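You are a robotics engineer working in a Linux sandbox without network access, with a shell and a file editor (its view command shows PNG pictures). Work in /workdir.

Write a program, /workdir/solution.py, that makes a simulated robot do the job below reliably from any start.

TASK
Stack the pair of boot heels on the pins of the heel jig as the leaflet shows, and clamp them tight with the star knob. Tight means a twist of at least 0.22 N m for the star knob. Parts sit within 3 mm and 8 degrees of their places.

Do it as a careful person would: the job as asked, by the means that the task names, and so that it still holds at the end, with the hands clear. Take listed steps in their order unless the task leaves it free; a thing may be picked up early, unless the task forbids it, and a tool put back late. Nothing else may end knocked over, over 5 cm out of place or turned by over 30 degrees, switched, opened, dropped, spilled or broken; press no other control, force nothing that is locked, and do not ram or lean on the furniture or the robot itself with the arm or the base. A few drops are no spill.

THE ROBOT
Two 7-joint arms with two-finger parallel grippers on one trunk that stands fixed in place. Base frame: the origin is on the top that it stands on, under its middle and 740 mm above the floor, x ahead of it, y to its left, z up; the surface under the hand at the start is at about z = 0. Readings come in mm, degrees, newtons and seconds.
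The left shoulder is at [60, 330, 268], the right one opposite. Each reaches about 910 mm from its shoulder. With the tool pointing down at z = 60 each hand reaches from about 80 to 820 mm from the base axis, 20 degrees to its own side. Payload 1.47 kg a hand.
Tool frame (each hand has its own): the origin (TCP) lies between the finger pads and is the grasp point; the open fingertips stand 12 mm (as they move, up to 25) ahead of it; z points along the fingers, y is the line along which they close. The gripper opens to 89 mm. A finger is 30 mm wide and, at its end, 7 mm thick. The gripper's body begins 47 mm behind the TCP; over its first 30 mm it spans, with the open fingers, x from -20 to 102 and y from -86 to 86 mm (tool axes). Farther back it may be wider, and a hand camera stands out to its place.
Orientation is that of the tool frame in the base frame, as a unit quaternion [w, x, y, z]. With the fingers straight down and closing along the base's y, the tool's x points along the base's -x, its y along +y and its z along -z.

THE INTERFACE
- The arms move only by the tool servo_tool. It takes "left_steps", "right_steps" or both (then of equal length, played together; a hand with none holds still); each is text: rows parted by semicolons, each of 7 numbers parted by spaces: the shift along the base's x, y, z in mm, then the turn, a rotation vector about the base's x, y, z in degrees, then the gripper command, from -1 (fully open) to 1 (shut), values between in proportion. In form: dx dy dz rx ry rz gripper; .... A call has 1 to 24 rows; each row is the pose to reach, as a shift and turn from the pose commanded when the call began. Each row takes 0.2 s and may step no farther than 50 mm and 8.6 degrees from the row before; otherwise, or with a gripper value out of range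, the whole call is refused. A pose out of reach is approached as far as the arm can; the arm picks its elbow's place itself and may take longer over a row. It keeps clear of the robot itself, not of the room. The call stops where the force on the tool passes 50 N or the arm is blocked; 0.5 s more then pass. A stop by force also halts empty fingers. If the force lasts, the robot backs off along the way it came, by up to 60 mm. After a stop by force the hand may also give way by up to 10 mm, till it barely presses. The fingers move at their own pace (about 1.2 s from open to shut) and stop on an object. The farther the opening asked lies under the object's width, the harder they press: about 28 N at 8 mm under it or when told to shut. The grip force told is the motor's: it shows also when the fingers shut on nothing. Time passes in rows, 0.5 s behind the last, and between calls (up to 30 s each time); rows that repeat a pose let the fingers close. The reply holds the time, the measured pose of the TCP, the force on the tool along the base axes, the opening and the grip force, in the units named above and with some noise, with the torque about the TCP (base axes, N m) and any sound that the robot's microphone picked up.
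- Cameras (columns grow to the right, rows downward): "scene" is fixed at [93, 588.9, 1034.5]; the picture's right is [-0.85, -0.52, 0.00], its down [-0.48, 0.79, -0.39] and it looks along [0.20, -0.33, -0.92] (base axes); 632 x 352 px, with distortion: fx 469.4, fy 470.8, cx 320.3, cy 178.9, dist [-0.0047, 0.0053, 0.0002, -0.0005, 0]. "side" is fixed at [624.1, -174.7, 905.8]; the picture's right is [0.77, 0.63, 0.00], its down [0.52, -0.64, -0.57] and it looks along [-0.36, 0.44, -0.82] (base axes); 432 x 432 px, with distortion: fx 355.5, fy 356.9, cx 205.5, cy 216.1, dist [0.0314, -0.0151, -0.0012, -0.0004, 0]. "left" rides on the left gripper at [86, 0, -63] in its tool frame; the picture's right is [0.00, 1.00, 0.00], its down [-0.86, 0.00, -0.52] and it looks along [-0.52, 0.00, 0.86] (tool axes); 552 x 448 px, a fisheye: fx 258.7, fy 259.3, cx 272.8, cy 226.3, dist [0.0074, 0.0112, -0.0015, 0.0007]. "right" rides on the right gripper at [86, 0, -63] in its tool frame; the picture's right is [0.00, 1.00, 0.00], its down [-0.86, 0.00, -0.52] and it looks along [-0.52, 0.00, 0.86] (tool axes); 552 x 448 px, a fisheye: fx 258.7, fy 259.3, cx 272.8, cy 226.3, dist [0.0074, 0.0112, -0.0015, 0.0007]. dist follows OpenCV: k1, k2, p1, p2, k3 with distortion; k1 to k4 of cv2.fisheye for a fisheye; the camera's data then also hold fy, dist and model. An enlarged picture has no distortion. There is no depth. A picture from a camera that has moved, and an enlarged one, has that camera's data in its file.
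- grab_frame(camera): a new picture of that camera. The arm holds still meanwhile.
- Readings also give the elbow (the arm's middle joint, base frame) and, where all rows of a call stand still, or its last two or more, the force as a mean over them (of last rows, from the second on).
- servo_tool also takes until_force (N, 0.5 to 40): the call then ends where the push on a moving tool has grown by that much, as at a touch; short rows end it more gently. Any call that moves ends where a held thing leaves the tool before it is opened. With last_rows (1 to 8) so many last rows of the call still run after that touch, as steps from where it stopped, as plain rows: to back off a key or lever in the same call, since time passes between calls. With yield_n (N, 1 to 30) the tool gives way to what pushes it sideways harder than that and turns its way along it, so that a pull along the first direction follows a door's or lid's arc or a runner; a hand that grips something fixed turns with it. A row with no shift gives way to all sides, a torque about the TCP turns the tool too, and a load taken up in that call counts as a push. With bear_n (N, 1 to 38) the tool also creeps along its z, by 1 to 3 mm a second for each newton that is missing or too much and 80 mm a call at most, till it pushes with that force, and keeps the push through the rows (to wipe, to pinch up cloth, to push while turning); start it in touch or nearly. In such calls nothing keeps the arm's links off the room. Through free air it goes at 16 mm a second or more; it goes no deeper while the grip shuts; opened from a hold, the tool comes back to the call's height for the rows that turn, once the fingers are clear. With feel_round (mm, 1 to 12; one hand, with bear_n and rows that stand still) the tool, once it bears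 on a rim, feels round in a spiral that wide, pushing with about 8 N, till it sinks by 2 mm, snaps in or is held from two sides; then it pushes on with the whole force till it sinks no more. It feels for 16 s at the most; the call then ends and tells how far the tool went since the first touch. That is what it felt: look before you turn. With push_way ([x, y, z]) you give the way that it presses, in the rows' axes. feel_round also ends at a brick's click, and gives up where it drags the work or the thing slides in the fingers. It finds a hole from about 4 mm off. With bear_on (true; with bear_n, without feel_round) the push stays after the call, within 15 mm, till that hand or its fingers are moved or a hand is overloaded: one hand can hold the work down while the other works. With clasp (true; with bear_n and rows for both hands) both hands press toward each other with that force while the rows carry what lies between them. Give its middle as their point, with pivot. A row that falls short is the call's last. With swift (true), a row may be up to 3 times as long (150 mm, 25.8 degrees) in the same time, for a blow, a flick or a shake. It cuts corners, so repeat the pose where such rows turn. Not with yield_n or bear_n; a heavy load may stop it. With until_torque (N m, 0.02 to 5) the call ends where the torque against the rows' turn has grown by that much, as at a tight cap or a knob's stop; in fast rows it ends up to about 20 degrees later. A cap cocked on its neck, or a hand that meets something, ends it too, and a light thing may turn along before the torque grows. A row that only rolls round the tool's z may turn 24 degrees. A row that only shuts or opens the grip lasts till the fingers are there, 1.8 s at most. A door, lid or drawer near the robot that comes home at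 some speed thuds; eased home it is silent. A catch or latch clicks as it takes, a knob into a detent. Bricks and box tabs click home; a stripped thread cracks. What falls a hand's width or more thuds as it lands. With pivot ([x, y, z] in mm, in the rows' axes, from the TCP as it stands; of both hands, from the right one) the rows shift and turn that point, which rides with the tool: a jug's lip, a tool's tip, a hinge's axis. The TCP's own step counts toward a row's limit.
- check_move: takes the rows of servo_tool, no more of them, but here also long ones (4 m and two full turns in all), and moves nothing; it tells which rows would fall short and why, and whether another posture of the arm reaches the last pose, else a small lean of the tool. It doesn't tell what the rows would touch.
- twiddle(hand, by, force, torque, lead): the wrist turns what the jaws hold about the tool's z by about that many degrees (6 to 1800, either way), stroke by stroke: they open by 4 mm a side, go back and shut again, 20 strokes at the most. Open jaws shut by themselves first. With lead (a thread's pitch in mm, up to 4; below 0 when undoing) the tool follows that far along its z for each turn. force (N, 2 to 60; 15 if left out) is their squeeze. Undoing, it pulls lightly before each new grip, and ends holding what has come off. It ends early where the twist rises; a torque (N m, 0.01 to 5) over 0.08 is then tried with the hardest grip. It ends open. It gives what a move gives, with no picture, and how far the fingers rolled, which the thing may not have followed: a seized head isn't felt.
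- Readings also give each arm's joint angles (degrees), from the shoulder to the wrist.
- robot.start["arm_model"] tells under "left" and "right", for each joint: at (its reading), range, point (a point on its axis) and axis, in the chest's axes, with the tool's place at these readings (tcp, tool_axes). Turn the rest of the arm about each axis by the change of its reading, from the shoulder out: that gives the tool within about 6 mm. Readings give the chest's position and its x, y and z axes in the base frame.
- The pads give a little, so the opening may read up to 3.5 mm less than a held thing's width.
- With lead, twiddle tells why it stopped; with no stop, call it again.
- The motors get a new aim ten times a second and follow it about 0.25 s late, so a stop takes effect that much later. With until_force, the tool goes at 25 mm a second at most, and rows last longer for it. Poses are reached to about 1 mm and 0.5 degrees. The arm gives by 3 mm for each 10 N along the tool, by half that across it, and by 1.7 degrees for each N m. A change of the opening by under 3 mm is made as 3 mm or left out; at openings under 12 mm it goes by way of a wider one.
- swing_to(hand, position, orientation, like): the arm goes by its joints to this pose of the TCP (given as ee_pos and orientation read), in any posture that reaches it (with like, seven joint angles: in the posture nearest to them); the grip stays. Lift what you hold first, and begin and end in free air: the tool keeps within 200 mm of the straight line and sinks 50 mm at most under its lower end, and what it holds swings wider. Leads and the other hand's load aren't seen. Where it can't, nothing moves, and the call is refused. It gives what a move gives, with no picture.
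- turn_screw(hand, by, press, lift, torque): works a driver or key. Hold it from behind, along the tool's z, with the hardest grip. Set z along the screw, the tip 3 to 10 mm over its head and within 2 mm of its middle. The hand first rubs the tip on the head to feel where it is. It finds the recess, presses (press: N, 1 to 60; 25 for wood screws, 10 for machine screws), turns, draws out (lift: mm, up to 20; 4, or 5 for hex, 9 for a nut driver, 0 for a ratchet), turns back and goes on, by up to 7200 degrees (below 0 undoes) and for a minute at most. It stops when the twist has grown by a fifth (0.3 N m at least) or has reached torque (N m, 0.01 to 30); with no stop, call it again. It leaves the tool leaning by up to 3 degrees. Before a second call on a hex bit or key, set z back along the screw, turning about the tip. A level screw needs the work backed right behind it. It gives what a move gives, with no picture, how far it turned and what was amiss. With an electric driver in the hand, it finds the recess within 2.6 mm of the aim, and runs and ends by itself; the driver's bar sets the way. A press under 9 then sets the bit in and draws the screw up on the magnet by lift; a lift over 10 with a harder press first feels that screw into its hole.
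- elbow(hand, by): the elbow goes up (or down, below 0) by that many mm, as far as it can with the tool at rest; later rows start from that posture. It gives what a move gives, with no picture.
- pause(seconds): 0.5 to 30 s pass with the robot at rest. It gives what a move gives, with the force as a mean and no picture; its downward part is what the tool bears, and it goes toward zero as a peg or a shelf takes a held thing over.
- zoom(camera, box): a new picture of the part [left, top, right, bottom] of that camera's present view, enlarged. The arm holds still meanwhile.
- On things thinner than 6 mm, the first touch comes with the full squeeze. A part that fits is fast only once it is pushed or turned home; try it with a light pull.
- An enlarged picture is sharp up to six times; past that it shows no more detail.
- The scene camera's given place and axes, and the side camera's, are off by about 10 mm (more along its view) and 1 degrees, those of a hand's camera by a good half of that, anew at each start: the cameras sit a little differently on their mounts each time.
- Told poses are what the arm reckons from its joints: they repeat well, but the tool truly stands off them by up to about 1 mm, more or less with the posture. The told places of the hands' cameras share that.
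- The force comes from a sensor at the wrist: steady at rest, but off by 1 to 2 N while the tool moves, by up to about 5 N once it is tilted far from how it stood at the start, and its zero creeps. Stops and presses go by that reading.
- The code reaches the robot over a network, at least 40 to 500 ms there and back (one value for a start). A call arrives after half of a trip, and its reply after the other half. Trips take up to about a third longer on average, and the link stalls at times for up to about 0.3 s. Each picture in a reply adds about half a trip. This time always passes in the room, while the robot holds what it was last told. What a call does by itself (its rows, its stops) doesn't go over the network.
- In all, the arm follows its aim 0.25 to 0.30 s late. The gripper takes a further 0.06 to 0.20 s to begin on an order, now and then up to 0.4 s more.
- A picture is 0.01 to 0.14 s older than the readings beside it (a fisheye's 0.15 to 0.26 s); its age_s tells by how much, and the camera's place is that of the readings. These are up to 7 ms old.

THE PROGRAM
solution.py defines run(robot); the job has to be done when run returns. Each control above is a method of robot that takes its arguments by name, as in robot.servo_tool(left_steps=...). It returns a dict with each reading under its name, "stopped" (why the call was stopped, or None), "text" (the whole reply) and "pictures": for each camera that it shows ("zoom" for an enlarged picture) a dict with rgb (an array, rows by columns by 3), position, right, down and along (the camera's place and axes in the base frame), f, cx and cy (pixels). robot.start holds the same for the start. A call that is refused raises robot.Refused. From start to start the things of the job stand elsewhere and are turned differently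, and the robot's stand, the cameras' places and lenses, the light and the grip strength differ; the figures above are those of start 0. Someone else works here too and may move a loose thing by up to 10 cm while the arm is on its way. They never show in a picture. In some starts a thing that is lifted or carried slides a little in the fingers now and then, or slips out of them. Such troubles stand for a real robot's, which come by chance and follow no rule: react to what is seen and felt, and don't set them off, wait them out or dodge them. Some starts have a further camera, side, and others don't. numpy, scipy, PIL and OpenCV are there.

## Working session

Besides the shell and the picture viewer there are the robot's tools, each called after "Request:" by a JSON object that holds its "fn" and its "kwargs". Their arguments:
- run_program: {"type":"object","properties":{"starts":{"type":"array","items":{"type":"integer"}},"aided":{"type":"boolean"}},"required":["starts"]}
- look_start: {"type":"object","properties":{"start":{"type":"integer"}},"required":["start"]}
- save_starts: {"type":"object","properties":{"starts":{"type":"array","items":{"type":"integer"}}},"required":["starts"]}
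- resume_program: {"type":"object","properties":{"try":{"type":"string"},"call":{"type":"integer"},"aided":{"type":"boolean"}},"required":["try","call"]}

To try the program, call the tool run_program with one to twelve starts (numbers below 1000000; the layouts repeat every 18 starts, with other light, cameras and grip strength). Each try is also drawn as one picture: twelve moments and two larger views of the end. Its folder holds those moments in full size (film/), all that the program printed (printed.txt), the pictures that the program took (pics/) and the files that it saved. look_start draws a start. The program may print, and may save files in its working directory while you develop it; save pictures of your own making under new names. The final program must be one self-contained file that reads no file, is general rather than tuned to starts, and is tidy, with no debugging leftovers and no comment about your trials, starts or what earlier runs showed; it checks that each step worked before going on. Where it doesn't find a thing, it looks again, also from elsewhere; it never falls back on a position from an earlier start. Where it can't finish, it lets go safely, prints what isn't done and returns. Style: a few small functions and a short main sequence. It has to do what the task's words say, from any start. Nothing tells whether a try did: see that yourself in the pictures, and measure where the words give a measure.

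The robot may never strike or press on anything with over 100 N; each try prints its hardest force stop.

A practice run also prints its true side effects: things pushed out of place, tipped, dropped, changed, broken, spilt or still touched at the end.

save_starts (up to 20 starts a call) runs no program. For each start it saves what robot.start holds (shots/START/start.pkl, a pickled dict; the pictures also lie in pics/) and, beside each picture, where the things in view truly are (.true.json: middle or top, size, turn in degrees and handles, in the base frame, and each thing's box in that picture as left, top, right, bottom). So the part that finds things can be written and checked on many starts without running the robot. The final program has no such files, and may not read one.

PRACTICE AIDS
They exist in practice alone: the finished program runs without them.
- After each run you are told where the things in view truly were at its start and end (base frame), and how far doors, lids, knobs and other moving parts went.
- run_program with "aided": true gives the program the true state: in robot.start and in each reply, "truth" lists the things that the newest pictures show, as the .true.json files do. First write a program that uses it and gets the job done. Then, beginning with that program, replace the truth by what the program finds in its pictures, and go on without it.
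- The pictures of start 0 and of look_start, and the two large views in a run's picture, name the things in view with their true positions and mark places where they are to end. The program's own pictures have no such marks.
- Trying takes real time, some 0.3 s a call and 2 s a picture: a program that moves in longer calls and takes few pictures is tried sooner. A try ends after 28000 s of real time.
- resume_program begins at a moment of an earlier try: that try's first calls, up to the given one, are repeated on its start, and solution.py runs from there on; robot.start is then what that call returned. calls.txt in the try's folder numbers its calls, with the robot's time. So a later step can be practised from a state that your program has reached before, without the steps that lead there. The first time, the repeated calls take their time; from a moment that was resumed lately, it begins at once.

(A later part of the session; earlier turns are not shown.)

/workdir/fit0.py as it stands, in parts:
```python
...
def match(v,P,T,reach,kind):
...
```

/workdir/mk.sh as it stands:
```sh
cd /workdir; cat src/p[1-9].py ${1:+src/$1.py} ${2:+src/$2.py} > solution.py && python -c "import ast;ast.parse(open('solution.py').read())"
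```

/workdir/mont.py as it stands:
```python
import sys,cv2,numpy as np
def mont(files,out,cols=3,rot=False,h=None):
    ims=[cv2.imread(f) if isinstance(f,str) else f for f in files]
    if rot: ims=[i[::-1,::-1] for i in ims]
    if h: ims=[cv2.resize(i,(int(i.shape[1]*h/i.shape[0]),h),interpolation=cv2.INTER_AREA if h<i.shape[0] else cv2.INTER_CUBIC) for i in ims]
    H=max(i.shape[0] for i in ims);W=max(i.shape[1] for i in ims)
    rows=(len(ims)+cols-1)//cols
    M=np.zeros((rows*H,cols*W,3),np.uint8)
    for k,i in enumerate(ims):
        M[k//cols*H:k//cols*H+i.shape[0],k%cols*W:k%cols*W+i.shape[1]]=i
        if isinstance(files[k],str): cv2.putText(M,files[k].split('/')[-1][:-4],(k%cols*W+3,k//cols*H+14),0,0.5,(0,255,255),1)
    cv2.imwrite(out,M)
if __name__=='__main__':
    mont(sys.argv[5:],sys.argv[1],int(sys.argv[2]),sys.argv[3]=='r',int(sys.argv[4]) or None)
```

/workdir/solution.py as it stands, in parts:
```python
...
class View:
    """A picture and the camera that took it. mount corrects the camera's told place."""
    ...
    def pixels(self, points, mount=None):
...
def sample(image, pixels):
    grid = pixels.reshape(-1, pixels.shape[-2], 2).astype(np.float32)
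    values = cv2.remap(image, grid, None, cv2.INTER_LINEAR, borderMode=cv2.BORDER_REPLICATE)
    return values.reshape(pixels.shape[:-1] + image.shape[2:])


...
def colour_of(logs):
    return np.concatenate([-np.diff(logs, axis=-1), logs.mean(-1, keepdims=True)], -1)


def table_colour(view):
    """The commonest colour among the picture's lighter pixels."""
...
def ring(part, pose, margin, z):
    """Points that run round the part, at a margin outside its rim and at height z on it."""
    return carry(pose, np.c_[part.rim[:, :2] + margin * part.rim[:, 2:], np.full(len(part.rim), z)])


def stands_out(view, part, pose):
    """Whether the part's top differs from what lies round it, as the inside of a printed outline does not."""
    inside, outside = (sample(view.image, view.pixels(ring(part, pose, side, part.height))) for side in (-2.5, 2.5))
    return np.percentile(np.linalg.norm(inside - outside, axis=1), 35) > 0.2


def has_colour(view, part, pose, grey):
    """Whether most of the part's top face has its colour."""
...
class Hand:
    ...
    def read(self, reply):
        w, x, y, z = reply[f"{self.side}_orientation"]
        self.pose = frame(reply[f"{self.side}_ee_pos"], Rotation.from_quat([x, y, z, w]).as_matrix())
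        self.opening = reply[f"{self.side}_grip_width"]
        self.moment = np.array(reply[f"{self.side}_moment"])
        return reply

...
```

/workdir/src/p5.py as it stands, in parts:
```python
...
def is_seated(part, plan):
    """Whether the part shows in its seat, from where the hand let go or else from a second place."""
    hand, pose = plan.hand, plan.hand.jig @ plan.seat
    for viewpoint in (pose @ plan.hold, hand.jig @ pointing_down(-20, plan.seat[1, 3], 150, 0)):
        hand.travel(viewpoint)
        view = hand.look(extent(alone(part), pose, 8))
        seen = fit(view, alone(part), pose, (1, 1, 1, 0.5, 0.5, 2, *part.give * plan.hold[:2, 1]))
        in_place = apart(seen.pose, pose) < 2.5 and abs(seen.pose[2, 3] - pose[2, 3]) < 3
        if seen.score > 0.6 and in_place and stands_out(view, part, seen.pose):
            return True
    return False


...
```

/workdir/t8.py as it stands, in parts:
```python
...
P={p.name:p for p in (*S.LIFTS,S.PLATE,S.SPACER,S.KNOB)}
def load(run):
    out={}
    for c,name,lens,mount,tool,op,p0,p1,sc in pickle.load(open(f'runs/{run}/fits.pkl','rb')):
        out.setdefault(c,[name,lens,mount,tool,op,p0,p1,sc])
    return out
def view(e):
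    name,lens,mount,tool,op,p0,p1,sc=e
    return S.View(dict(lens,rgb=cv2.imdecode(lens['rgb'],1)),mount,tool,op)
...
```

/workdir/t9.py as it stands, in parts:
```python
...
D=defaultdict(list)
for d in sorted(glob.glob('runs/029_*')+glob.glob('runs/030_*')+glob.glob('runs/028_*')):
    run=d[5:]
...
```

```bash
cd /workdir && sed -i "s/glob.glob('runs\/028_\*')/glob.glob('runs\/027_*')/" t9.py && python t9.py
```

```text
027_start28 [-0.02  0.01  4.82] [0.03 0.07 4.95]
027_start29 [-0.01  0.    4.83] [-0.01  0.01  4.93]
027_start30 [0.06 0.08 4.95] [0.07 0.07 5.08]
027_start31 [ 0.   -0.06  4.65] [-0.07 -0.07  4.64]
027_start32 [0.02 0.07 4.92] [0.03 0.07 5.17]
027_start33 [0.02 0.02 4.66] [-0.06  0.    4.91]
029_start36 [ 0.   -0.02  4.68] [-0.01  0.01  4.93]
029_start37 [0.01 0.07 4.87] [0.   0.06 4.78]
029_start38 [0.06 0.02 4.57] [0.02 0.04 4.94]
029_start39 [-0.08 -0.09  4.82] [-0.08 -0.1   5.06]
029_start40 [-0.08 -0.03  4.72] [-0.02  0.02  4.88]
029_start41 [-0.05 -0.06  4.67] [-0.06 -0.05  5.07]
029_start42 [0.01 0.   4.64] [ 0.03 -0.01  4.88]
029_start43 [-0.06 -0.02  4.67] [-0.05 -0.01  4.96]
029_start44 [-0.02 -0.04  4.9 ] [-0.08 -0.06  5.09]
029_start45 [0.  0.  4.6] [0.   0.01 4.99]
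029_start46 [0.04 0.02 4.74] [0.07 0.04 5.02]
029_start47 [0.01 0.02 4.69] [-0.01  0.01  4.91]
030_start48 [-0.01 -0.03  4.71] [-0.01 -0.01  4.92]
030_start49 [-0.07 -0.03  4.84] [-0.01 -0.01  5.01]
030_start50 [0.02 0.01 4.82] [0.03 0.02 4.9 ]
030_start51 [0.05 0.06 4.69] [0.01 0.03 5.24]
030_start52 [-0.05 -0.05  4.92] [-0.02 -0.04  5.06]
030_start53 [0.03 0.03 4.64] [0.02 0.04 4.99]
rubber top piece 48 
 raw [-0.07 -0.12  3.55] [0.11 0.07 4.07]  rel [ 0.01 -0.02 -1.45] [ 0.03  0.   -0.9 ] left 12.0
dark leather lift 48 
 raw [0.28 0.11 3.72] [0.44 0.31 4.41]  rel [ 0.35  0.21 -1.16] [ 0.38  0.26 -0.5 ] left 4.0
pale leather lift 48 
 raw [0.11 0.22 4.63] [0.26 0.4  5.27]  rel [ 0.17  0.31 -0.25] [0.21 0.35 0.3 ] left 8.0
fibre seat lift 48 
 raw [0.79 0.03 3.88] [0.96 0.22 4.37]  rel [ 0.86  0.13 -1.06] [ 0.91  0.16 -0.51] left 5.0
press plate 21 
 raw [-0.42 -0.5   4.04] [-0.22 -0.32  4.5 ]  rel [-0.37 -0.43 -0.95] [-0.28 -0.39 -0.45] left 1.0
brass spacer 21 
 raw [0.18 0.89 3.64] [0.35 1.16 4.56]  rel [ 0.25  0.91 -1.43] [ 0.28  1.13 -0.4 ] left 2.0
star knob 25 
 raw [-0.08 -0.11  3.02] [0.1  0.06 3.92]  rel [-0.02 -0.04 -2.05] [ 0.03  0.   -0.99] left 1.0
```

```bash
cd /workdir && python - <<'E'
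p='src/p5.py'
s=open(p).read()
a='''        if seen.score > 0.6 and in_place and stands_out(view, part, seen.pose):
            return True
'''
b='''        itself = has_colour(view, part, seen.pose, table_colour(hand.first_view))    # and not the layer below
        if seen.score > 0.6 and in_place and itself and stands_out(view, part, seen.pose):
            return True
'''
assert a in s
open(p,'w').write(s.replace(a,b))
E
sh mk.sh; cat > t10.py <<'E'
import sys,glob,json,re,numpy as np,cv2
from PIL import Image
import solution as S
from t8 import load,view,P
from collections import Counter
C=Counter(); M={}
for d in sorted(glob.glob('runs/029_*')+glob.glob('runs/030_*')+glob.glob('runs/027_*')+glob.glob('runs/025_*')+glob.glob('runs/024_*')):
    run=d[5:]
    try: L=load(run)
    except Exception as e: continue
    grey={}
    for s in ('left','right'):
        j=json.load(open(f'{d}/pics/000_{s}.json')); j['rgb']=np.array(Image.open(f'{d}/pics/000_{s}.png').convert('RGB'))
        grey[s]=S.table_colour(S.View(j))
    for line in open(f'{d}/dbg.txt'):
        m=re.match(r'\s*(\d+)\s+\d+\s+plan (\w+)',line)
        if m: side=m[2]
        m=re.match(r'\s*(\d+)\s+\d+\s+seated True',line)
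        if m and int(m[1]) in L:
            e=L[int(m[1])]; v=view(e); part=P[e[0]]; pose=e[6]
            C[part.name,'self',bool(S.has_colour(v,part,pose,grey[side]))]+=1
            inside=np.hstack([S.ring(part,pose,mm,part.height) for mm in (-3,-5.5)]).reshape(-1,3)
            c=S.colour_of(S.sample(v.image,v.pixels(inside)))-grey[side]
            sec=np.array([np.median(x,0) for x in np.array_split(c,6)]); lo,hi=np.array(part.colour).T
            mg=np.sort(np.minimum(sec-lo,hi-sec),0)[2]
            M[part.name]=np.minimum(M.get(part.name,9),mg)
            if part in S.LIFTS:
                for o in S.LIFTS:
                    if o is not part: C[part.name,'other',bool(S.has_colour(v,o,pose,grey[side]))]+=1
for k in sorted(C): print(k,C[k])
for k in M: print(k,M[k])
E
python t10.py; grep -h "left the tool" runs/0[12]*/dbg.txt runs/030*/dbg.txt runs/031*/printed.txt | cut -c1-100 | head -50
```

```text
('brass spacer', 'self', True) 22
('dark leather lift', 'other', False) 186
('dark leather lift', 'self', False) 5
('dark leather lift', 'self', True) 57
('fibre seat lift', 'other', False) 156
('fibre seat lift', 'self', True) 52
('pale leather lift', 'other', False) 159
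('pale leather lift', 'self', True) 53
('press plate', 'self', True) 23
('rubber top piece', 'other', False) 204
('rubber top piece', 'self', False) 11
('rubber top piece', 'self', True) 57
('star knob', 'self', True) 26
rubber top piece [ 0.1   0.1  -0.86]
dark leather lift [-0.28 -0.08 -0.42]
pale leather lift [0.05 0.12 0.12]
fibre seat lift [0.26 0.23 7.88]
press plate [0.13 0.25 7.95]
brass spacer [0.16 0.71 7.51]
star knob [0.1  0.08 6.94]
306   377     stopped: stopped in row 4 (right hand): the held thing left the tool; the commanded po
306   377   !! thread_on the right arm stopped: stopped in row 4 (right hand): the held thing left t
305   354     stopped: stopped in row 2 (right hand): the held thing left the tool; the commanded po
305   354   !! thread_on the right arm stopped: stopped in row 2 (right hand): the held thing left t
299   356     stopped: stopped in row 4 (right hand): the held thing left the tool; the commanded po
299   356   !! thread_on the right arm stopped: stopped in row 4 (right hand): the held thing left t
279   326     stopped: stopped in row 4 (right hand): the held thing left the tool; the commanded po
279   326   !! thread_on the right arm stopped: stopped in row 4 (right hand): the held thing left t
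273   386     stopped: stopped in row 1 (right hand): the held thing left the tool; the commanded po
341   428     stopped: stopped in row 4 (right hand): the held thing left the tool; the commanded po
341   428   !! thread_on the right arm stopped: stopped in row 4 (right hand): the held thing left t
339   434     stopped: stopped in row 2 (right hand): the held thing left the tool; the commanded po
339   434   !! thread_on the right arm stopped: stopped in row 2 (right hand): the held thing left t
403   518     stopped: stopped in row 4 (right hand): the held thing left the tool; the commanded po
403   518   !! thread_on the right arm stopped: stopped in row 4 (right hand): the held thing left t
Looking again: the left arm stopped: stopped in row 4 (left hand): the held thing left the tool; the
```

```bash
cd /workdir && python - <<'E'
s=open('t10.py').read()
s=s.replace("            M[part.name]=","            if not S.has_colour(v,part,pose,grey[side]): print(run,m[1],side,part.name,np.median(sec,0),line.strip()[:60])\n            M[part.name]=")
open('t10.py','w').write(s)
E
python t10.py | head -18; grep -c . runs/024_start18/dbg.txt; grep -l "_drop\|DROP" runs/02[4-9]*/solution.py | tr '\n' ' '
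```

```text
024_start18 53 right rubber top piece [-0.02 -0.03 -0.55] 53    74   seated True 0.70 [ 1.02 -0.13  1.18  0.78  0.21 -
024_start18 99 left rubber top piece [-0.01 -0.02  0.02] 99   133   seated True 0.79 [ 1.12 -0.08  0.2  -0.68 -0.21  
024_start18 164 right dark leather lift [-0.01 -0.02 -0.44] 164   212   seated True 0.71 [ 2.46 -0.24 -0.65  0.19 -3.18 
024_start19 49 right rubber top piece [-0.01 -0.02 -0.12] 49    82   seated True 0.72 [ 0.77  0.   -0.29 -0.66 -0.08  
024_start19 94 left rubber top piece [-0.    0.    0.18] 94   155   seated True 0.78 [ 0.61 -0.07 -0.26 -0.43 -0.48 -
024_start19 224 right dark leather lift [-0.01 -0.02 -0.58] 224   353   seated True 0.74 [ 2.45  0.18 -0.63 -0.11 -3.25 
024_start19 266 left dark leather lift [-0.    0.    0.19] 266   426   seated True 0.82 [ 2.34 -0.12 -0.41  0.19 -3.29 
024_start20 50 right rubber top piece [-0.01 -0.03 -0.2 ] 50    79   seated True 0.82 [ 0.26  0.12 -0.7   0.03 -0.36  
024_start20 155 right dark leather lift [-0.01 -0.03 -0.21] 155   216   seated True 0.74 [ 2.17  0.18 -0.57  0.46 -4.17 
024_start21 49 right rubber top piece [-0.01 -0.02 -0.25] 49    73   seated True 0.78 [ 0.94 -0.25 -0.15  0.27 -0.33 -
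024_start21 91 left rubber top piece [-0.01 -0.01 -0.06] 91   131   seated True 0.82 [ 0.53 -0.13 -0.33 -1.31 -0.37 -
024_start21 199 right dark leather lift [-0.01 -0.02 -0.36] 199   266   seated True 0.63 [ 2.44 -0.43  0.5  -0.6  -1.59 
024_start22 52 right rubber top piece [-0.01 -0.02 -0.07] 52    82   seated True 0.82 [ 0.94 -0.21 -0.31 -0.98 -0.08  
024_start22 75 right rubber top piece [-0.01 -0.02 -0.55] 75   115   seated True 0.70 [ 1.12  0.1   1.6   0.33  0.34 -
024_start23 51 right rubber top piece [-0.01 -0.02 -0.16] 51    82   seated True 0.78 [1.24 0.   1.51 0.15 0.62 0.01]
024_start23 92 left rubber top piece [-0.01 -0.01  0.12] 92   142   seated True 0.66 [-0.47 -0.02 -2.68  0.47 -1.6   
('brass spacer', 'self', True) 22
('dark leather lift', 'other', False) 186
152
runs/024_start18/solution.py runs/024_start19/solution.py runs/024_start20/solution.py runs/024_start21/solution.py runs/024_start22/solution.py runs/024_start23/solution.py runs/025_start24/solution.py runs/025_start25/solution.py runs/025_start26/solution.py runs/025_start27/solution.py runs/027_start28/solution.py runs/027_start29/solution.py runs/027_start30/solution.py runs/027_start31/solution.py runs/027_start32/solution.py runs/027_start33/solution.py 
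```

```bash
cd /workdir && sh mk.sh && python -c "import solution" && awk 'length > 120' solution.py | wc -l && cp solution.py final_v32.py && md5sum solution.py
```

```text
0
a335cecbb72d5a823232b4853353698b  solution.py
```

Request:
{"fn": "run_program", "kwargs": {"starts": [59,66,67,68,69,70,71]}}

```text
start 59: the program ran to its end; ended at 630 s after 453 calls; force stops 0; side effects: none; picture: runs/032_start59/film.png
truly, at the start (base frame, mm): rubber top piece middle [303.0, 350.0, 25.0], turned -90.0 degrees; rubber top piece middle [173.0, -207.0, 25.0], turned -82.0 degrees; dark leather lift middle [217.0, 252.0, 24.0], turned -84.0 degrees; dark leather lift middle [164.0, -116.0, 24.0], turned -85.0 degrees; pale leather lift middle [211.0, 344.0, 24.0], turned -87.0 degrees; pale leather lift middle [264.0, -200.0, 24.0], turned -85.0 degrees; fibre seat lift middle [308.0, 258.0, 24.0], turned -87.0 degrees; fibre seat lift middle [256.0, -108.0, 24.0], turned -88.0 degrees; press plate middle [427.0, 119.0, 18.0], turned -112.0 degrees; brass spacer middle [507.0, -156.0, 5.0], turned -145.0 degrees; star knob middle [357.0, -55.0, 14.0], turned 123.0 degrees; wooden block middle [427.0, 119.0, 7.0], turned -112.0 degrees; heel leaflet middle [619.0, 105.0, 133.0], turned -91.0 degrees; lift board middle [259.0, 301.0, 11.0], turned -87.0 degrees; lift board middle [214.0, -158.0, 11.0], turned -85.0 degrees; die spring middle [421.0, -302.0, 31.0], turned 90.0 degrees
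truly, at the end (base frame, mm): rubber top piece middle [319.0, 133.0, 15.0], turned -90.0 degrees; rubber top piece middle [319.0, 47.0, 15.0], turned -90.0 degrees; dark leather lift middle [319.0, 133.0, 22.0], turned -90.0 degrees; dark leather lift middle [319.0, 47.0, 22.0], turned -90.0 degrees; pale leather lift middle [318.0, 133.0, 28.0], turned -90.0 degrees; pale leather lift middle [318.0, 47.0, 28.0], turned -90.0 degrees; fibre seat lift middle [318.0, 133.0, 34.0], turned -90.0 degrees; fibre seat lift middle [318.0, 47.0, 34.0], turned -90.0 degrees; press plate middle [317.0, 90.0, 41.0], turned -90.0 degrees; brass spacer middle [319.0, 91.0, 50.0], turned 85.0 degrees; star knob middle [355.0, -98.0, 14.0], turned -165.0 degrees
Looking again: the right arm stopped: stopped in row 6 (right hand): the held thing left the tool; the commanded pose is now the measured one.
Stopped: the star knob was not found. Still to do: put on the star knob, tighten the star knob.

start 66: the program ran to its end; ended at 668 s after 396 calls; force stops 0; side effects: none; picture: runs/032_start66/film.png
truly, at the start (base frame, mm): rubber top piece middle [367.0, 276.0, 25.0], turned -90.0 degrees; rubber top piece middle [258.0, -274.0, 25.0], turned -92.0 degrees; dark leather lift middle [280.0, 179.0, 24.0], turned -84.0 degrees; dark leather lift middle [265.0, -182.0, 24.0], turned -95.0 degrees; pale leather lift middle [275.0, 270.0, 24.0], turned -87.0 degrees; pale leather lift middle [349.0, -281.0, 24.0], turned -95.0 degrees; fibre seat lift middle [372.0, 184.0, 24.0], turned -87.0 degrees; fibre seat lift middle [356.0, -190.0, 24.0], turned -98.0 degrees; press plate middle [421.0, 25.0, 18.0], turned -86.0 degrees; brass spacer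 middle [535.0, -247.0, 5.0], turned -167.0 degrees; star knob middle [475.0, -322.0, 14.0], turned -144.0 degrees; heel leaflet middle [596.0, 37.0, 133.0], turned -93.0 degrees; wooden block middle [421.0, 25.0, 7.0], turned -86.0 degrees; lift board middle [323.0, 227.0, 11.0], turned -87.0 degrees; lift board middle [307.0, -232.0, 11.0], turned -95.0 degrees
truly, at the end (base frame, mm): rubber top piece middle [319.0, 33.0, 16.0], turned -90.0 degrees; rubber top piece middle [319.0, -53.0, 15.0], turned -90.0 degrees; dark leather lift middle [319.0, 33.0, 22.0], turned -90.0 degrees; dark leather lift middle [319.0, -53.0, 22.0], turned -90.0 degrees; pale leather lift middle [318.0, 33.0, 28.0], turned -90.0 degrees; pale leather lift middle [318.0, -53.0, 28.0], turned -90.0 degrees; fibre seat lift middle [318.0, 33.0, 34.0], turned -90.0 degrees; fibre seat lift middle [318.0, -53.0, 34.0], turned -91.0 degrees; press plate middle [318.0, -11.0, 41.0], turned -90.0 degrees; brass spacer middle [317.0, -11.0, 50.0], turned 104.0 degrees; star knob middle [318.0, -10.0, 68.0], turned -6.0 degrees
Both heels are stacked and clamped tight.

start 67: the program ran to its end; ended at 726 s after 426 calls; force stops 0; side effects: none; picture: runs/032_start67/film.png
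truly, at the start (base frame, mm): rubber top piece middle [313.0, 333.0, 25.0], turned -91.0 degrees; rubber top piece middle [220.0, -257.0, 25.0], turned -84.0 degrees; dark leather lift middle [224.0, 238.0, 24.0], turned -85.0 degrees; dark leather lift middle [215.0, -165.0, 24.0], turned -87.0 degrees; pale leather lift middle [221.0, 330.0, 24.0], turned -88.0 degrees; pale leather lift middle [312.0, -253.0, 24.0], turned -87.0 degrees; fibre seat lift middle [316.0, 242.0, 24.0], turned -88.0 degrees; fibre seat lift middle [307.0, -161.0, 24.0], turned -90.0 degrees; press plate middle [373.0, 78.0, 18.0], turned -95.0 degrees; brass spacer middle [194.0, -64.0, 5.0], turned 50.0 degrees; star knob middle [384.0, -48.0, 14.0], turned -56.0 degrees; heel leaflet middle [575.0, 9.0, 133.0], turned -87.0 degrees; wooden block middle [373.0, 78.0, 7.0], turned -95.0 degrees; lift board middle [268.0, 286.0, 11.0], turned -88.0 degrees; lift board middle [263.0, -209.0, 11.0], turned -87.0 degrees
truly, at the end (base frame, mm): rubber top piece middle [269.0, 83.0, 16.0], turned -90.0 degrees; rubber top piece middle [269.0, -3.0, 15.0], turned -91.0 degrees; dark leather lift middle [268.0, 83.0, 22.0], turned -91.0 degrees; dark leather lift middle [269.0, -3.0, 22.0], turned -91.0 degrees; pale leather lift middle [268.0, 83.0, 28.0], turned -91.0 degrees; pale leather lift middle [268.0, -3.0, 28.0], turned -91.0 degrees; fibre seat lift middle [268.0, 83.0, 34.0], turned -89.0 degrees; fibre seat lift middle [268.0, -3.0, 34.0], turned -91.0 degrees; press plate middle [268.0, 39.0, 41.0], turned -90.0 degrees; brass spacer middle [267.0, 39.0, 50.0], turned 96.0 degrees; star knob middle [268.0, 40.0, 68.0], turned 143.0 degrees
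Both heels are stacked and clamped tight.

start 68: the program ran to its end; ended at 727 s after 418 calls; force stops 0; side effects: none; picture: runs/032_start68/film.png
truly, at the start (base frame, mm): rubber top piece middle [207.0, 210.0, 25.0], turned -79.0 degrees; rubber top piece middle [249.0, -340.0, 25.0], turned -88.0 degrees; dark leather lift middle [140.0, 98.0, 24.0], turned -73.0 degrees; dark leather lift middle [251.0, -248.0, 24.0], turned -91.0 degrees; pale leather lift middle [118.0, 187.0, 24.0], turned -76.0 degrees; pale leather lift middle [340.0, -342.0, 24.0], turned -91.0 degrees; fibre seat lift middle [229.0, 120.0, 24.0], turned -76.0 degrees; fibre seat lift middle [342.0, -250.0, 24.0], turned -94.0 degrees; press plate middle [367.0, -29.0, 18.0], turned -89.0 degrees; brass spacer middle [92.0, -52.0, 5.0], turned -138.0 degrees; star knob middle [369.0, -148.0, 14.0], turned 14.0 degrees; heel leaflet middle [579.0, -90.0, 133.0], turned -88.0 degrees; wooden block middle [367.0, -29.0, 7.0], turned -89.0 degrees; lift board middle [173.0, 154.0, 11.0], turned -76.0 degrees; lift board middle [295.0, -295.0, 11.0], turned -91.0 degrees
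truly, at the end (base frame, mm): rubber top piece middle [269.0, -17.0, 16.0], turned -90.0 degrees; rubber top piece middle [269.0, -103.0, 15.0], turned -90.0 degrees; dark leather lift middle [269.0, -17.0, 22.0], turned -90.0 degrees; dark leather lift middle [269.0, -103.0, 22.0], turned -90.0 degrees; pale leather lift middle [268.0, -17.0, 28.0], turned -90.0 degrees; pale leather lift middle [268.0, -103.0, 28.0], turned -90.0 degrees; fibre seat lift middle [268.0, -17.0, 34.0], turned -90.0 degrees; fibre seat lift middle [268.0, -103.0, 34.0], turned -90.0 degrees; press plate middle [268.0, -60.0, 41.0], turned -90.0 degrees; brass spacer middle [268.0, -60.0, 50.0], turned 171.0 degrees; star knob middle [268.0, -60.0, 68.0], turned -67.0 degrees
Looking again: the pale leather lift does not show between the fingers.
Both heels are stacked and clamped tight.

start 69: the program ran to its end; ended at 665 s after 390 calls; force stops 0; side effects: none; picture: runs/032_start69/film.png
truly, at the start (base frame, mm): rubber top piece middle [324.0, 294.0, 25.0], turned -104.0 degrees; rubber top piece middle [291.0, -278.0, 25.0], turned -94.0 degrees; dark leather lift middle [216.0, 221.0, 24.0], turned -98.0 degrees; dark leather lift middle [303.0, -187.0, 24.0], turned -97.0 degrees; pale leather lift middle [234.0, 311.0, 24.0], turned -101.0 degrees; pale leather lift middle [382.0, -290.0, 24.0], turned -97.0 degrees; fibre seat lift middle [306.0, 204.0, 24.0], turned -101.0 degrees; fibre seat lift middle [394.0, -199.0, 24.0], turned -100.0 degrees; press plate middle [446.0, -38.0, 18.0], turned -110.0 degrees; brass spacer middle [420.0, 191.0, 5.0], turned 64.0 degrees; star knob middle [209.0, 46.0, 14.0], turned -140.0 degrees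; heel leaflet middle [618.0, 15.0, 133.0], turned -87.0 degrees; lift board middle [270.0, 258.0, 11.0], turned -101.0 degrees; lift board middle [342.0, -238.0, 11.0], turned -97.0 degrees
truly, at the end (base frame, mm): rubber top piece middle [319.0, 33.0, 16.0], turned -90.0 degrees; rubber top piece middle [319.0, -53.0, 15.0], turned -90.0 degrees; dark leather lift middle [318.0, 33.0, 22.0], turned -90.0 degrees; dark leather lift middle [319.0, -53.0, 22.0], turned -90.0 degrees; pale leather lift middle [318.0, 33.0, 28.0], turned -89.0 degrees; pale leather lift middle [318.0, -53.0, 28.0], turned -89.0 degrees; fibre seat lift middle [318.0, 33.0, 34.0], turned -90.0 degrees; fibre seat lift middle [318.0, -53.0, 34.0], turned -90.0 degrees; press plate middle [318.0, -10.0, 41.0], turned -90.0 degrees; brass spacer middle [319.0, -9.0, 50.0], turned -49.0 degrees; star knob middle [318.0, -10.0, 68.0], turned -135.0 degrees
Both heels are stacked and clamped tight.

start 70: the program ran to its end; ended at 664 s after 387 calls; force stops 0; side effects: none; picture: runs/032_start70/film.png
truly, at the start (base frame, mm): rubber top piece middle [313.0, 256.0, 25.0], turned -122.0 degrees; rubber top piece middle [249.0, -304.0, 25.0], turned -77.0 degrees; dark leather lift middle [188.0, 220.0, 24.0], turned -116.0 degrees; dark leather lift middle [233.0, -214.0, 24.0], turned -80.0 degrees; pale leather lift middle [232.0, 301.0, 24.0], turned -119.0 degrees; pale leather lift middle [339.0, -289.0, 24.0], turned -80.0 degrees; fibre seat lift middle [268.0, 176.0, 24.0], turned -119.0 degrees; fibre seat lift middle [323.0, -198.0, 24.0], turned -83.0 degrees; press plate middle [442.0, 108.0, 18.0], turned -96.0 degrees; brass spacer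 middle [242.0, -103.0, 5.0], turned 71.0 degrees; star knob middle [438.0, -132.0, 14.0], turned 14.0 degrees; heel leaflet middle [618.0, -29.0, 133.0], turned -93.0 degrees; wooden block middle [442.0, 108.0, 7.0], turned -96.0 degrees; lift board middle [286.0, -251.0, 11.0], turned -80.0 degrees; lift board middle [250.0, 238.0, 11.0], turned -119.0 degrees
truly, at the end (base frame, mm): rubber top piece middle [319.0, 33.0, 16.0], turned -90.0 degrees; rubber top piece middle [319.0, -53.0, 15.0], turned -90.0 degrees; dark leather lift middle [319.0, 33.0, 22.0], turned -91.0 degrees; dark leather lift middle [319.0, -53.0, 22.0], turned -91.0 degrees; pale leather lift middle [318.0, 33.0, 28.0], turned -91.0 degrees; pale leather lift middle [318.0, -53.0, 28.0], turned -91.0 degrees; fibre seat lift middle [318.0, 33.0, 34.0], turned -90.0 degrees; fibre seat lift middle [318.0, -53.0, 34.0], turned -90.0 degrees; press plate middle [318.0, -9.0, 41.0], turned -90.0 degrees; brass spacer middle [318.0, -9.0, 50.0], turned 125.0 degrees; star knob middle [318.0, -10.0, 68.0], turned -127.0 degrees
Both heels are stacked and clamped tight.

start 71: the program ran to its end; ended at 793 s after 393 calls; force stops 0; side effects: none; picture: runs/032_start71/film.png
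truly, at the start (base frame, mm): rubber top piece middle [290.0, 264.0, 25.0], turned -82.0 degrees; rubber top piece middle [262.0, -305.0, 25.0], turned -78.0 degrees; dark leather lift middle [217.0, 156.0, 24.0], turned -76.0 degrees; dark leather lift middle [248.0, -214.0, 24.0], turned -81.0 degrees; pale leather lift middle [199.0, 246.0, 24.0], turned -79.0 degrees; pale leather lift middle [353.0, -291.0, 24.0], turned -81.0 degrees; fibre seat lift middle [306.0, 173.0, 24.0], turned -79.0 degrees; fibre seat lift middle [339.0, -200.0, 24.0], turned -84.0 degrees; press plate middle [438.0, 4.0, 18.0], turned -110.0 degrees; brass spacer middle [140.0, -84.0, 5.0], turned 8.0 degrees; star knob middle [465.0, -134.0, 14.0], turned 45.0 degrees; wooden block middle [438.0, 4.0, 7.0], turned -110.0 degrees; heel leaflet middle [626.0, -29.0, 133.0], turned -91.0 degrees; lift board middle [300.0, -252.0, 11.0], turned -81.0 degrees; lift board middle [252.0, 210.0, 11.0], turned -79.0 degrees; die spring middle [421.0, -402.0, 31.0], turned 90.0 degrees
truly, at the end (base frame, mm): rubber top piece middle [319.0, 33.0, 16.0], turned -90.0 degrees; rubber top piece middle [318.0, -53.0, 15.0], turned -90.0 degrees; dark leather lift middle [319.0, 33.0, 22.0], turned -89.0 degrees; dark leather lift middle [318.0, -53.0, 22.0], turned -90.0 degrees; pale leather lift middle [318.0, 33.0, 28.0], turned -90.0 degrees; pale leather lift middle [318.0, -54.0, 28.0], turned -90.0 degrees; fibre seat lift middle [318.0, 33.0, 34.0], turned -89.0 degrees; fibre seat lift middle [318.0, -53.0, 34.0], turned -91.0 degrees; press plate middle [317.0, -10.0, 41.0], turned -90.0 degrees; brass spacer middle [318.0, -10.0, 50.0], turned 15.0 degrees; star knob middle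 [318.0, -10.0, 68.0], turned -137.0 degrees
Both heels are stacked and clamped tight.
```

View /workdir/runs/032_start59/film.png

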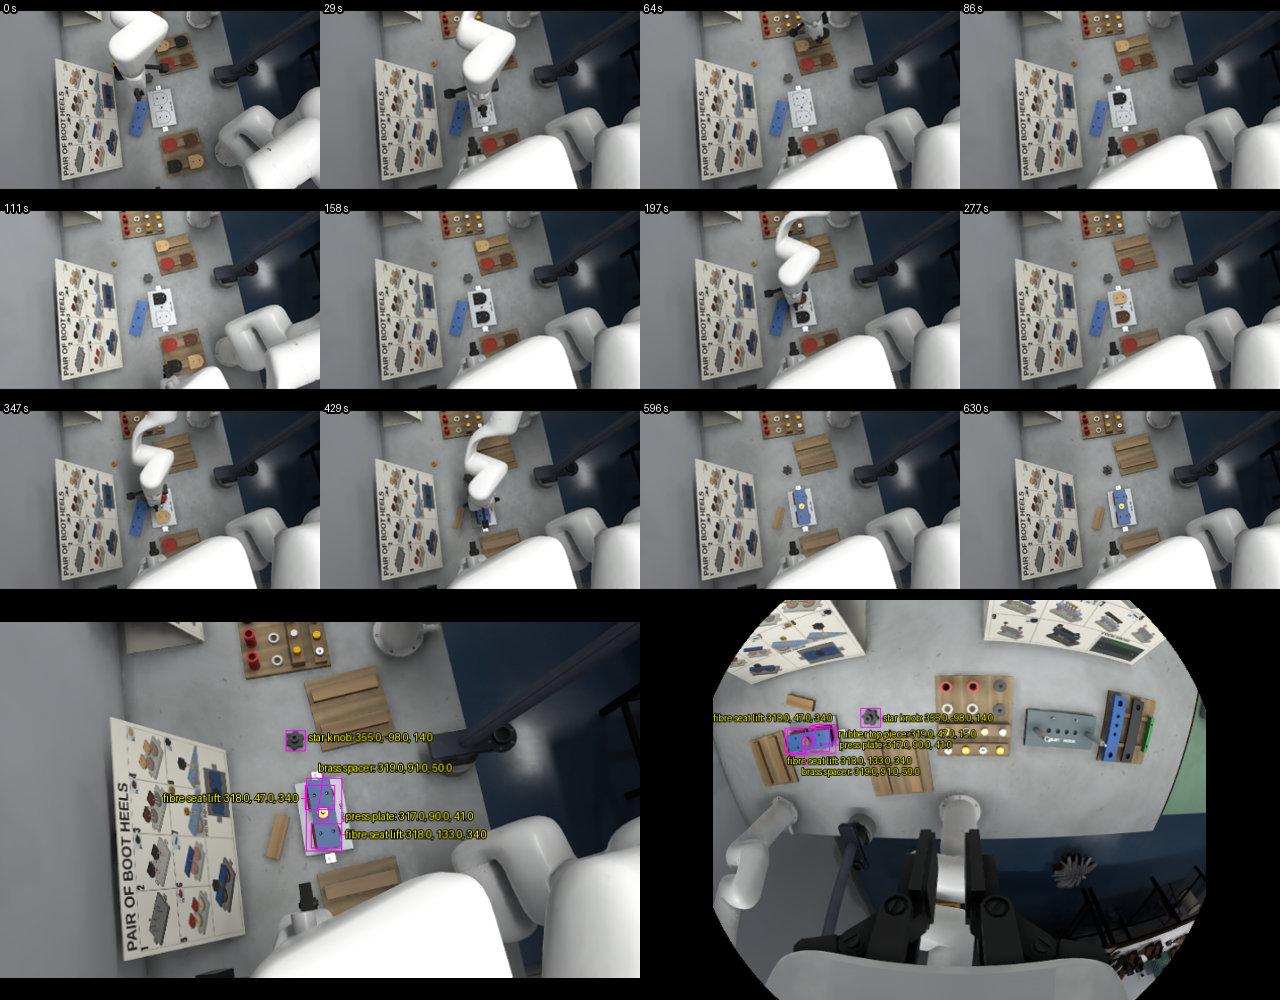

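```bash
cd /workdir && sed -n 355,400p runs/032_start59/calls.txt | tr '\n' ';'; ls runs/032_start59/pics | grep png | tail -40 | tr '\n' ' '; ls runs/032_start59/film
```

```text
355 478.6 s servo_tool;356 480.7 s servo_tool;357 481.9 s servo_tool;358 483.1 s servo_tool;359 484.2 s pause;360 484.3 s zoom;361 486.3 s check_move;362 487.9 s swing_to;363 489.3 s servo_tool;364 490.4 s pause;365 490.5 s zoom;366 491.8 s servo_tool;367 495.4 s servo_tool;368 496.5 s pause;369 496.6 s zoom;370 497.8 s servo_tool;371 498.8 s servo_tool;372 499.8 s servo_tool;373 500.9 s servo_tool;374 503.3 s servo_tool;375 504.3 s servo_tool;376 505.9 s servo_tool;377 507.4 s servo_tool;378 508.9 s servo_tool;379 511.0 s pause;380 512.5 s servo_tool;381 513.6 s swing_to;382 514.7 s pause;383 514.8 s zoom;384 516.9 s swing_to;385 518.0 s pause;386 518.1 s zoom;387 520.1 s swing_to;388 520.2 s grab_frame;389 524.6 s swing_to;390 524.7 s grab_frame;391 526.7 s swing_to;392 526.8 s grab_frame;393 529.2 s swing_to;394 529.3 s grab_frame;395 533.9 s swing_to;396 534.0 s grab_frame;397 537.8 s swing_to;398 540.4 s swing_to;399 540.5 s grab_frame;400 543.3 s swing_to;358_zoom.png 368_zoom.png 374_zoom.png 379_zoom.png 391_zoom.png 394_zoom.png 404_zoom.png 409_zoom.png 413_zoom.png 428_zoom.png 431_zoom.png 433_right.png 435_right.png 437_right.png 439_right.png 442_right.png 445_left.png 447_left.png 449_left.png 452_right.png 454_right.png 456_right.png 458_right.png 461_right.png 464_left.png 466_left.png 468_left.png 471_right.png 473_right.png 475_right.png 477_right.png 479_right.png 483_left.png 485_left.png 487_left.png 490_right.png 492_right.png 494_right.png 496_right.png 498_right.png 00_0s.png
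01_29s.png
02_64s.png
03_86s.png
04_111s.png
05_158s.png
06_197s.png
07_277s.png
08_347s.png
09_429s.png
10_596s.png
11_630s.png
```

```bash
cd /workdir && P=runs/032_start59/pics; python mont.py v/a.png 3 n 440 $P/409_zoom.png $P/413_zoom.png $P/428_zoom.png $P/433_right.png $P/437_right.png $P/442_right.png
```

```text
(no output)
```

View /workdir/v/a.png

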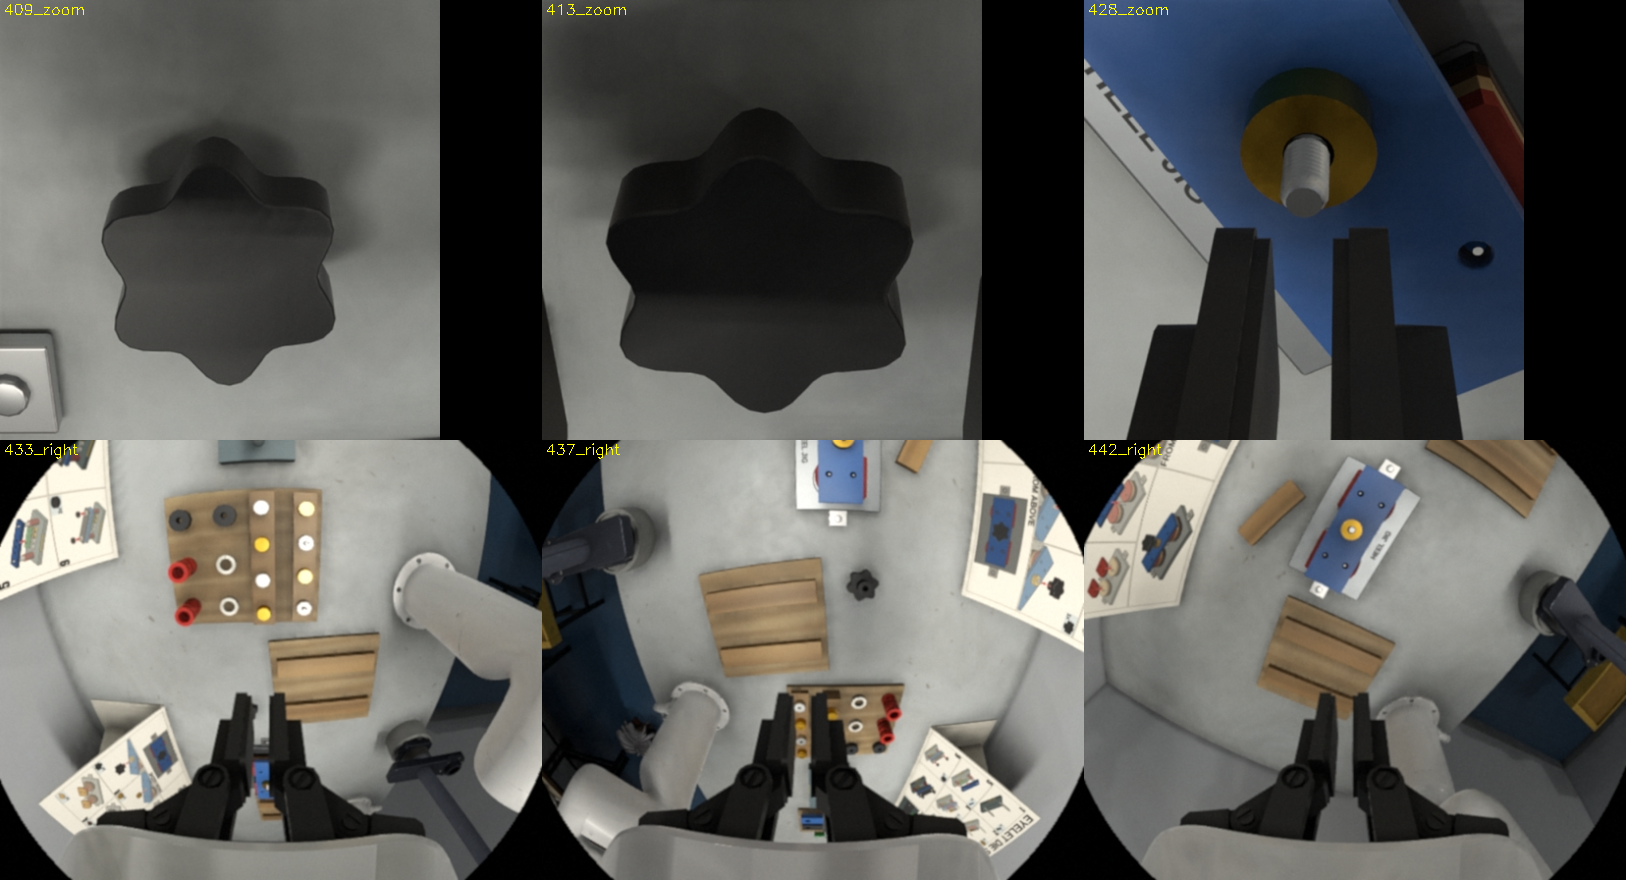

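```bash
cd /workdir && cat mk.sh; ls src; cat src/resume.py src/drop.py 2>/dev/null; cat resume.txt; cat ed.py; cat sm.sh; grep -n "^def \|^class " src/p[1-5].py | awk -F: '{printf "%s:%s ", $1, $3}' | sed 's/([^)]*)//g; s/src\///g; s/\.py:def//g'
```

```text
cd /workdir; cat src/p[1-9].py ${1:+src/$1.py} ${2:+src/$2.py} > solution.py && python -c "import ast;ast.parse(open('solution.py').read())"
collect.py
dbg.py
drop.py
exp.py
knobx.py
p1.py
p2.py
p3.py
p4.py
p5.py
probe.py
reach.py
resume.py


def _resume(robot):
    import re
    run, count = open('/workdir/resume.txt').read().split()[:2]
    start = pickle.load(open('/workdir/shots/0/start.pkl', 'rb'))
    pics = {side: robot.grab_frame(camera=side)['pictures'][side] for side in ('left', 'right')}
    start.update(robot.pause(seconds=0.5)); start['pictures'] = pics
    class R:
        def __getattr__(s, k): return start if k == 'start' else getattr(robot, k)
    bench = Bench(R())
    for line in open(f'/workdir/runs/{run}/dbg.txt'):
        if ' cal ' in line:
            v = [float(x) for x in re.findall(r'-?\d+\.?\d*', line)[2:]]
            h = bench.hands['left' in line]
            h.mount[:], h.jig = v[:6], at(v[6], v[7], 0, v[8])
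    bench.jig, bench.at_work = bench.hands[0].jig, min(bench.hands, key=lambda h: h.pose[2, 3])
    for h in bench.hands: h.fence = bench.jig[0, 3] + 100
    steps, z = [], JIG_TOP
    for part in LIFTS:
        steps += [(part, at(0, y, z)) for y in HEEL_Y.values()]
        z += part.height
    steps += [(PLATE, at(z=z, yaw=90)), (SPACER, at(z=z + PLATE.height)), (KNOB, at(z=STUD_TOP - LEAD_IN))]
    bench.placed = steps[:int(count)]
    return bench, steps[int(count):]
_look0 = look_in_hand
def look_in_hand(hand, part, held):
    r = _look0(hand, part, held); _p('    F', hand.last[hand.side + '_ft_force'], hand.moment); return r
def _run(robot):
    bench, steps = _resume(robot)
    more = int(open('/workdir/resume.txt').read().split()[2])
    for part, seat in steps[:more]:
        plan = stack(bench, part, seat)
    if more >= len(steps): clamp(plan)


_RNG = np.random.default_rng()
_DROPPED = []
_thread = thread_on
def thread_on(bench, hand, part, held, seat):
    key = len(bench.placed)
    if part not in LIFTS and _DROPPED.count(key) < 2:
        _DROPPED.append(key)
        mode = _RNG.choice(['rise', 'rise', 'way', 'over'])
        if mode == 'rise':
            hand.go(at(z=_RNG.uniform(50, 90)) @ hand.pose)
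        else:
            over = at_height(hand.jig @ seat @ np.linalg.inv(held), CRUISE)
            hand.go(at_height(hand.pose, CRUISE))
            way = hand.route(hand.pose, over, step=15)
            hand.go(way[_RNG.integers(len(way))] if mode == 'way' else at(*_RNG.normal(0, 3, 2)) @ over)
        _p('DROP', part.name, mode, (hand.pose @ held)[:3, 3])
        hand.set_opening(hand.opening + 8)
        raise Trouble('test drop')
    return _thread(bench, hand, part, held, seat)
027_start28 8 1
def sub(f, a, b):
    s=open(f).read(); assert s.count(a)==1, (f,a,s.count(a)); open(f,'w').write(s.replace(a,b))
def func(f, name, new):
    """replace top-level def name with new text"""
    import re
    s=open(f).read(); m=re.search(r'^def %s\(.*?(?=^\S|\Z)'%name, s, re.S|re.M)
    a=m.start(); m2=re.search(r'\n\n\n(?=\S)|\n*\Z', s[a:]); b=a+m2.start()
    open(f,'w').write(s[:a]+new.strip('\n')+s[b:])
for d in runs/$1_start*; do echo "== $d"; grep -E '!!|stopped|refused|Trace|Error|cal |TWIST|seated False|DROP|lean [1-9]|DONE|END|sound|heard' $d/dbg.txt | grep -v 'rose to the torque' | cut -c1-${2:-150}; done
p1.py:class Trouble p1.py:class Missing p1 turn p1 turn_between p1 frame p1 at p1 pointing_down p1 nudged p1 at_height p1 levelled p1 carry p1 yaw_of p1 lean_of p1 apart p1 wrap p1 contour p1 arc p1 heel_rim p1 bores p1.py:class Part p1 lift p2 best_first p2.py:class View p2 fingertip p2 finger_boxes p2 sample p2 edge_field p2 doubled p2 colour_of p2 table_colour p2 ring p2 stands_out p2 has_colour p2 spot p2 visible_edges p2 project_edges p2 match_edges p2 misfit p2 fit p2 grid p2 locate p2 robust p2 alone p3 gap p3.py:class Hand p4.py:class Bench p4 take p4 survey p4 sightings p4 crossing p4 candidates p4 extent p4 reconcile p4 calibrate p4 find_jig p4 find p4 examine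 p5 holds) p5 clears_stud p5 crowding p5 drawbacks p5 plans p5 choose p5 grasp p5 fetch p5 let_go p5 put_back p5 look_in_hand p5 sight_jig p5 lowered p5 thread_on p5 is_seated p5 stack p5 tighten p5 clamp p5 run 
```

```bash
cd /workdir && grep -E "DROP (star|brass)|END|was not found" runs/02[5-7]_*/dbg.txt | cut -c1-130 | grep -v END | head -40; cat runs/027_*/printed.txt | grep -v Looking
```

```text
runs/025_start24/dbg.txt:314   379   !! find the dark leather lift was not found
runs/025_start24/dbg.txt:314   379   !! fetch the dark leather lift was not found
runs/025_start25/dbg.txt:305   519   !! find the dark leather lift was not found
runs/025_start25/dbg.txt:305   519   !! fetch the dark leather lift was not found
runs/025_start26/dbg.txt:500   801 DROP brass spacer [-4.38 -1.25 61.96]
runs/025_start26/dbg.txt:570   919 DROP star knob [-0.48 -0.4  59.88]
runs/027_start29/dbg.txt:432   569 DROP brass spacer way [224.11 142.38  85.68]
runs/027_start29/dbg.txt:467   619 DROP brass spacer rise [224.52 144.7   82.67]
runs/027_start29/dbg.txt:537   712 DROP star knob way [442.72  -6.39  86.55]
runs/027_start29/dbg.txt:577   765 DROP star knob rise [443.1   -6.72  75.26]
runs/027_start30/dbg.txt:379   650 DROP brass spacer rise [ 536.25 -246.09   65.66]
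runs/027_start30/dbg.txt:421   731 DROP brass spacer over [314.36  -8.47  90.16]
runs/027_start30/dbg.txt:492   859 DROP star knob over [321.35 -10.79  87.83]
runs/027_start30/dbg.txt:648  1180   !! find the star knob was not found
runs/027_start30/dbg.txt:648  1180   !! fetch the star knob was not found
runs/027_start32/dbg.txt:436   541 DROP brass spacer way [121.79 -52.5   89.79]
runs/027_start32/dbg.txt:470   589 DROP brass spacer rise [121.25 -52.76  69.48]
runs/027_start32/dbg.txt:552   697 DROP star knob over [263.15 -59.56  86.66]
runs/027_start32/dbg.txt:611   782   !! find the star knob was not found
runs/027_start32/dbg.txt:611   782   !! fetch the star knob was not found
Stopped: the press plate could not be put in its place. Still to do: put on the press plate, put on the brass spacer, put on the star knob, tighten the star knob.
Both heels are stacked and clamped tight.
Stopped: the star knob was not found. Still to do: put on the star knob, tighten the star knob.
Stopped: the press plate could not be put in its place. Still to do: put on the press plate, put on the brass spacer, put on the star knob, tighten the star knob.
Stopped: the star knob was not found. Still to do: put on the star knob, tighten the star knob.
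Stopped: the press plate could not be put in its place. Still to do: put on the press plate, put on the brass spacer, put on the star knob, tighten the star knob.
```

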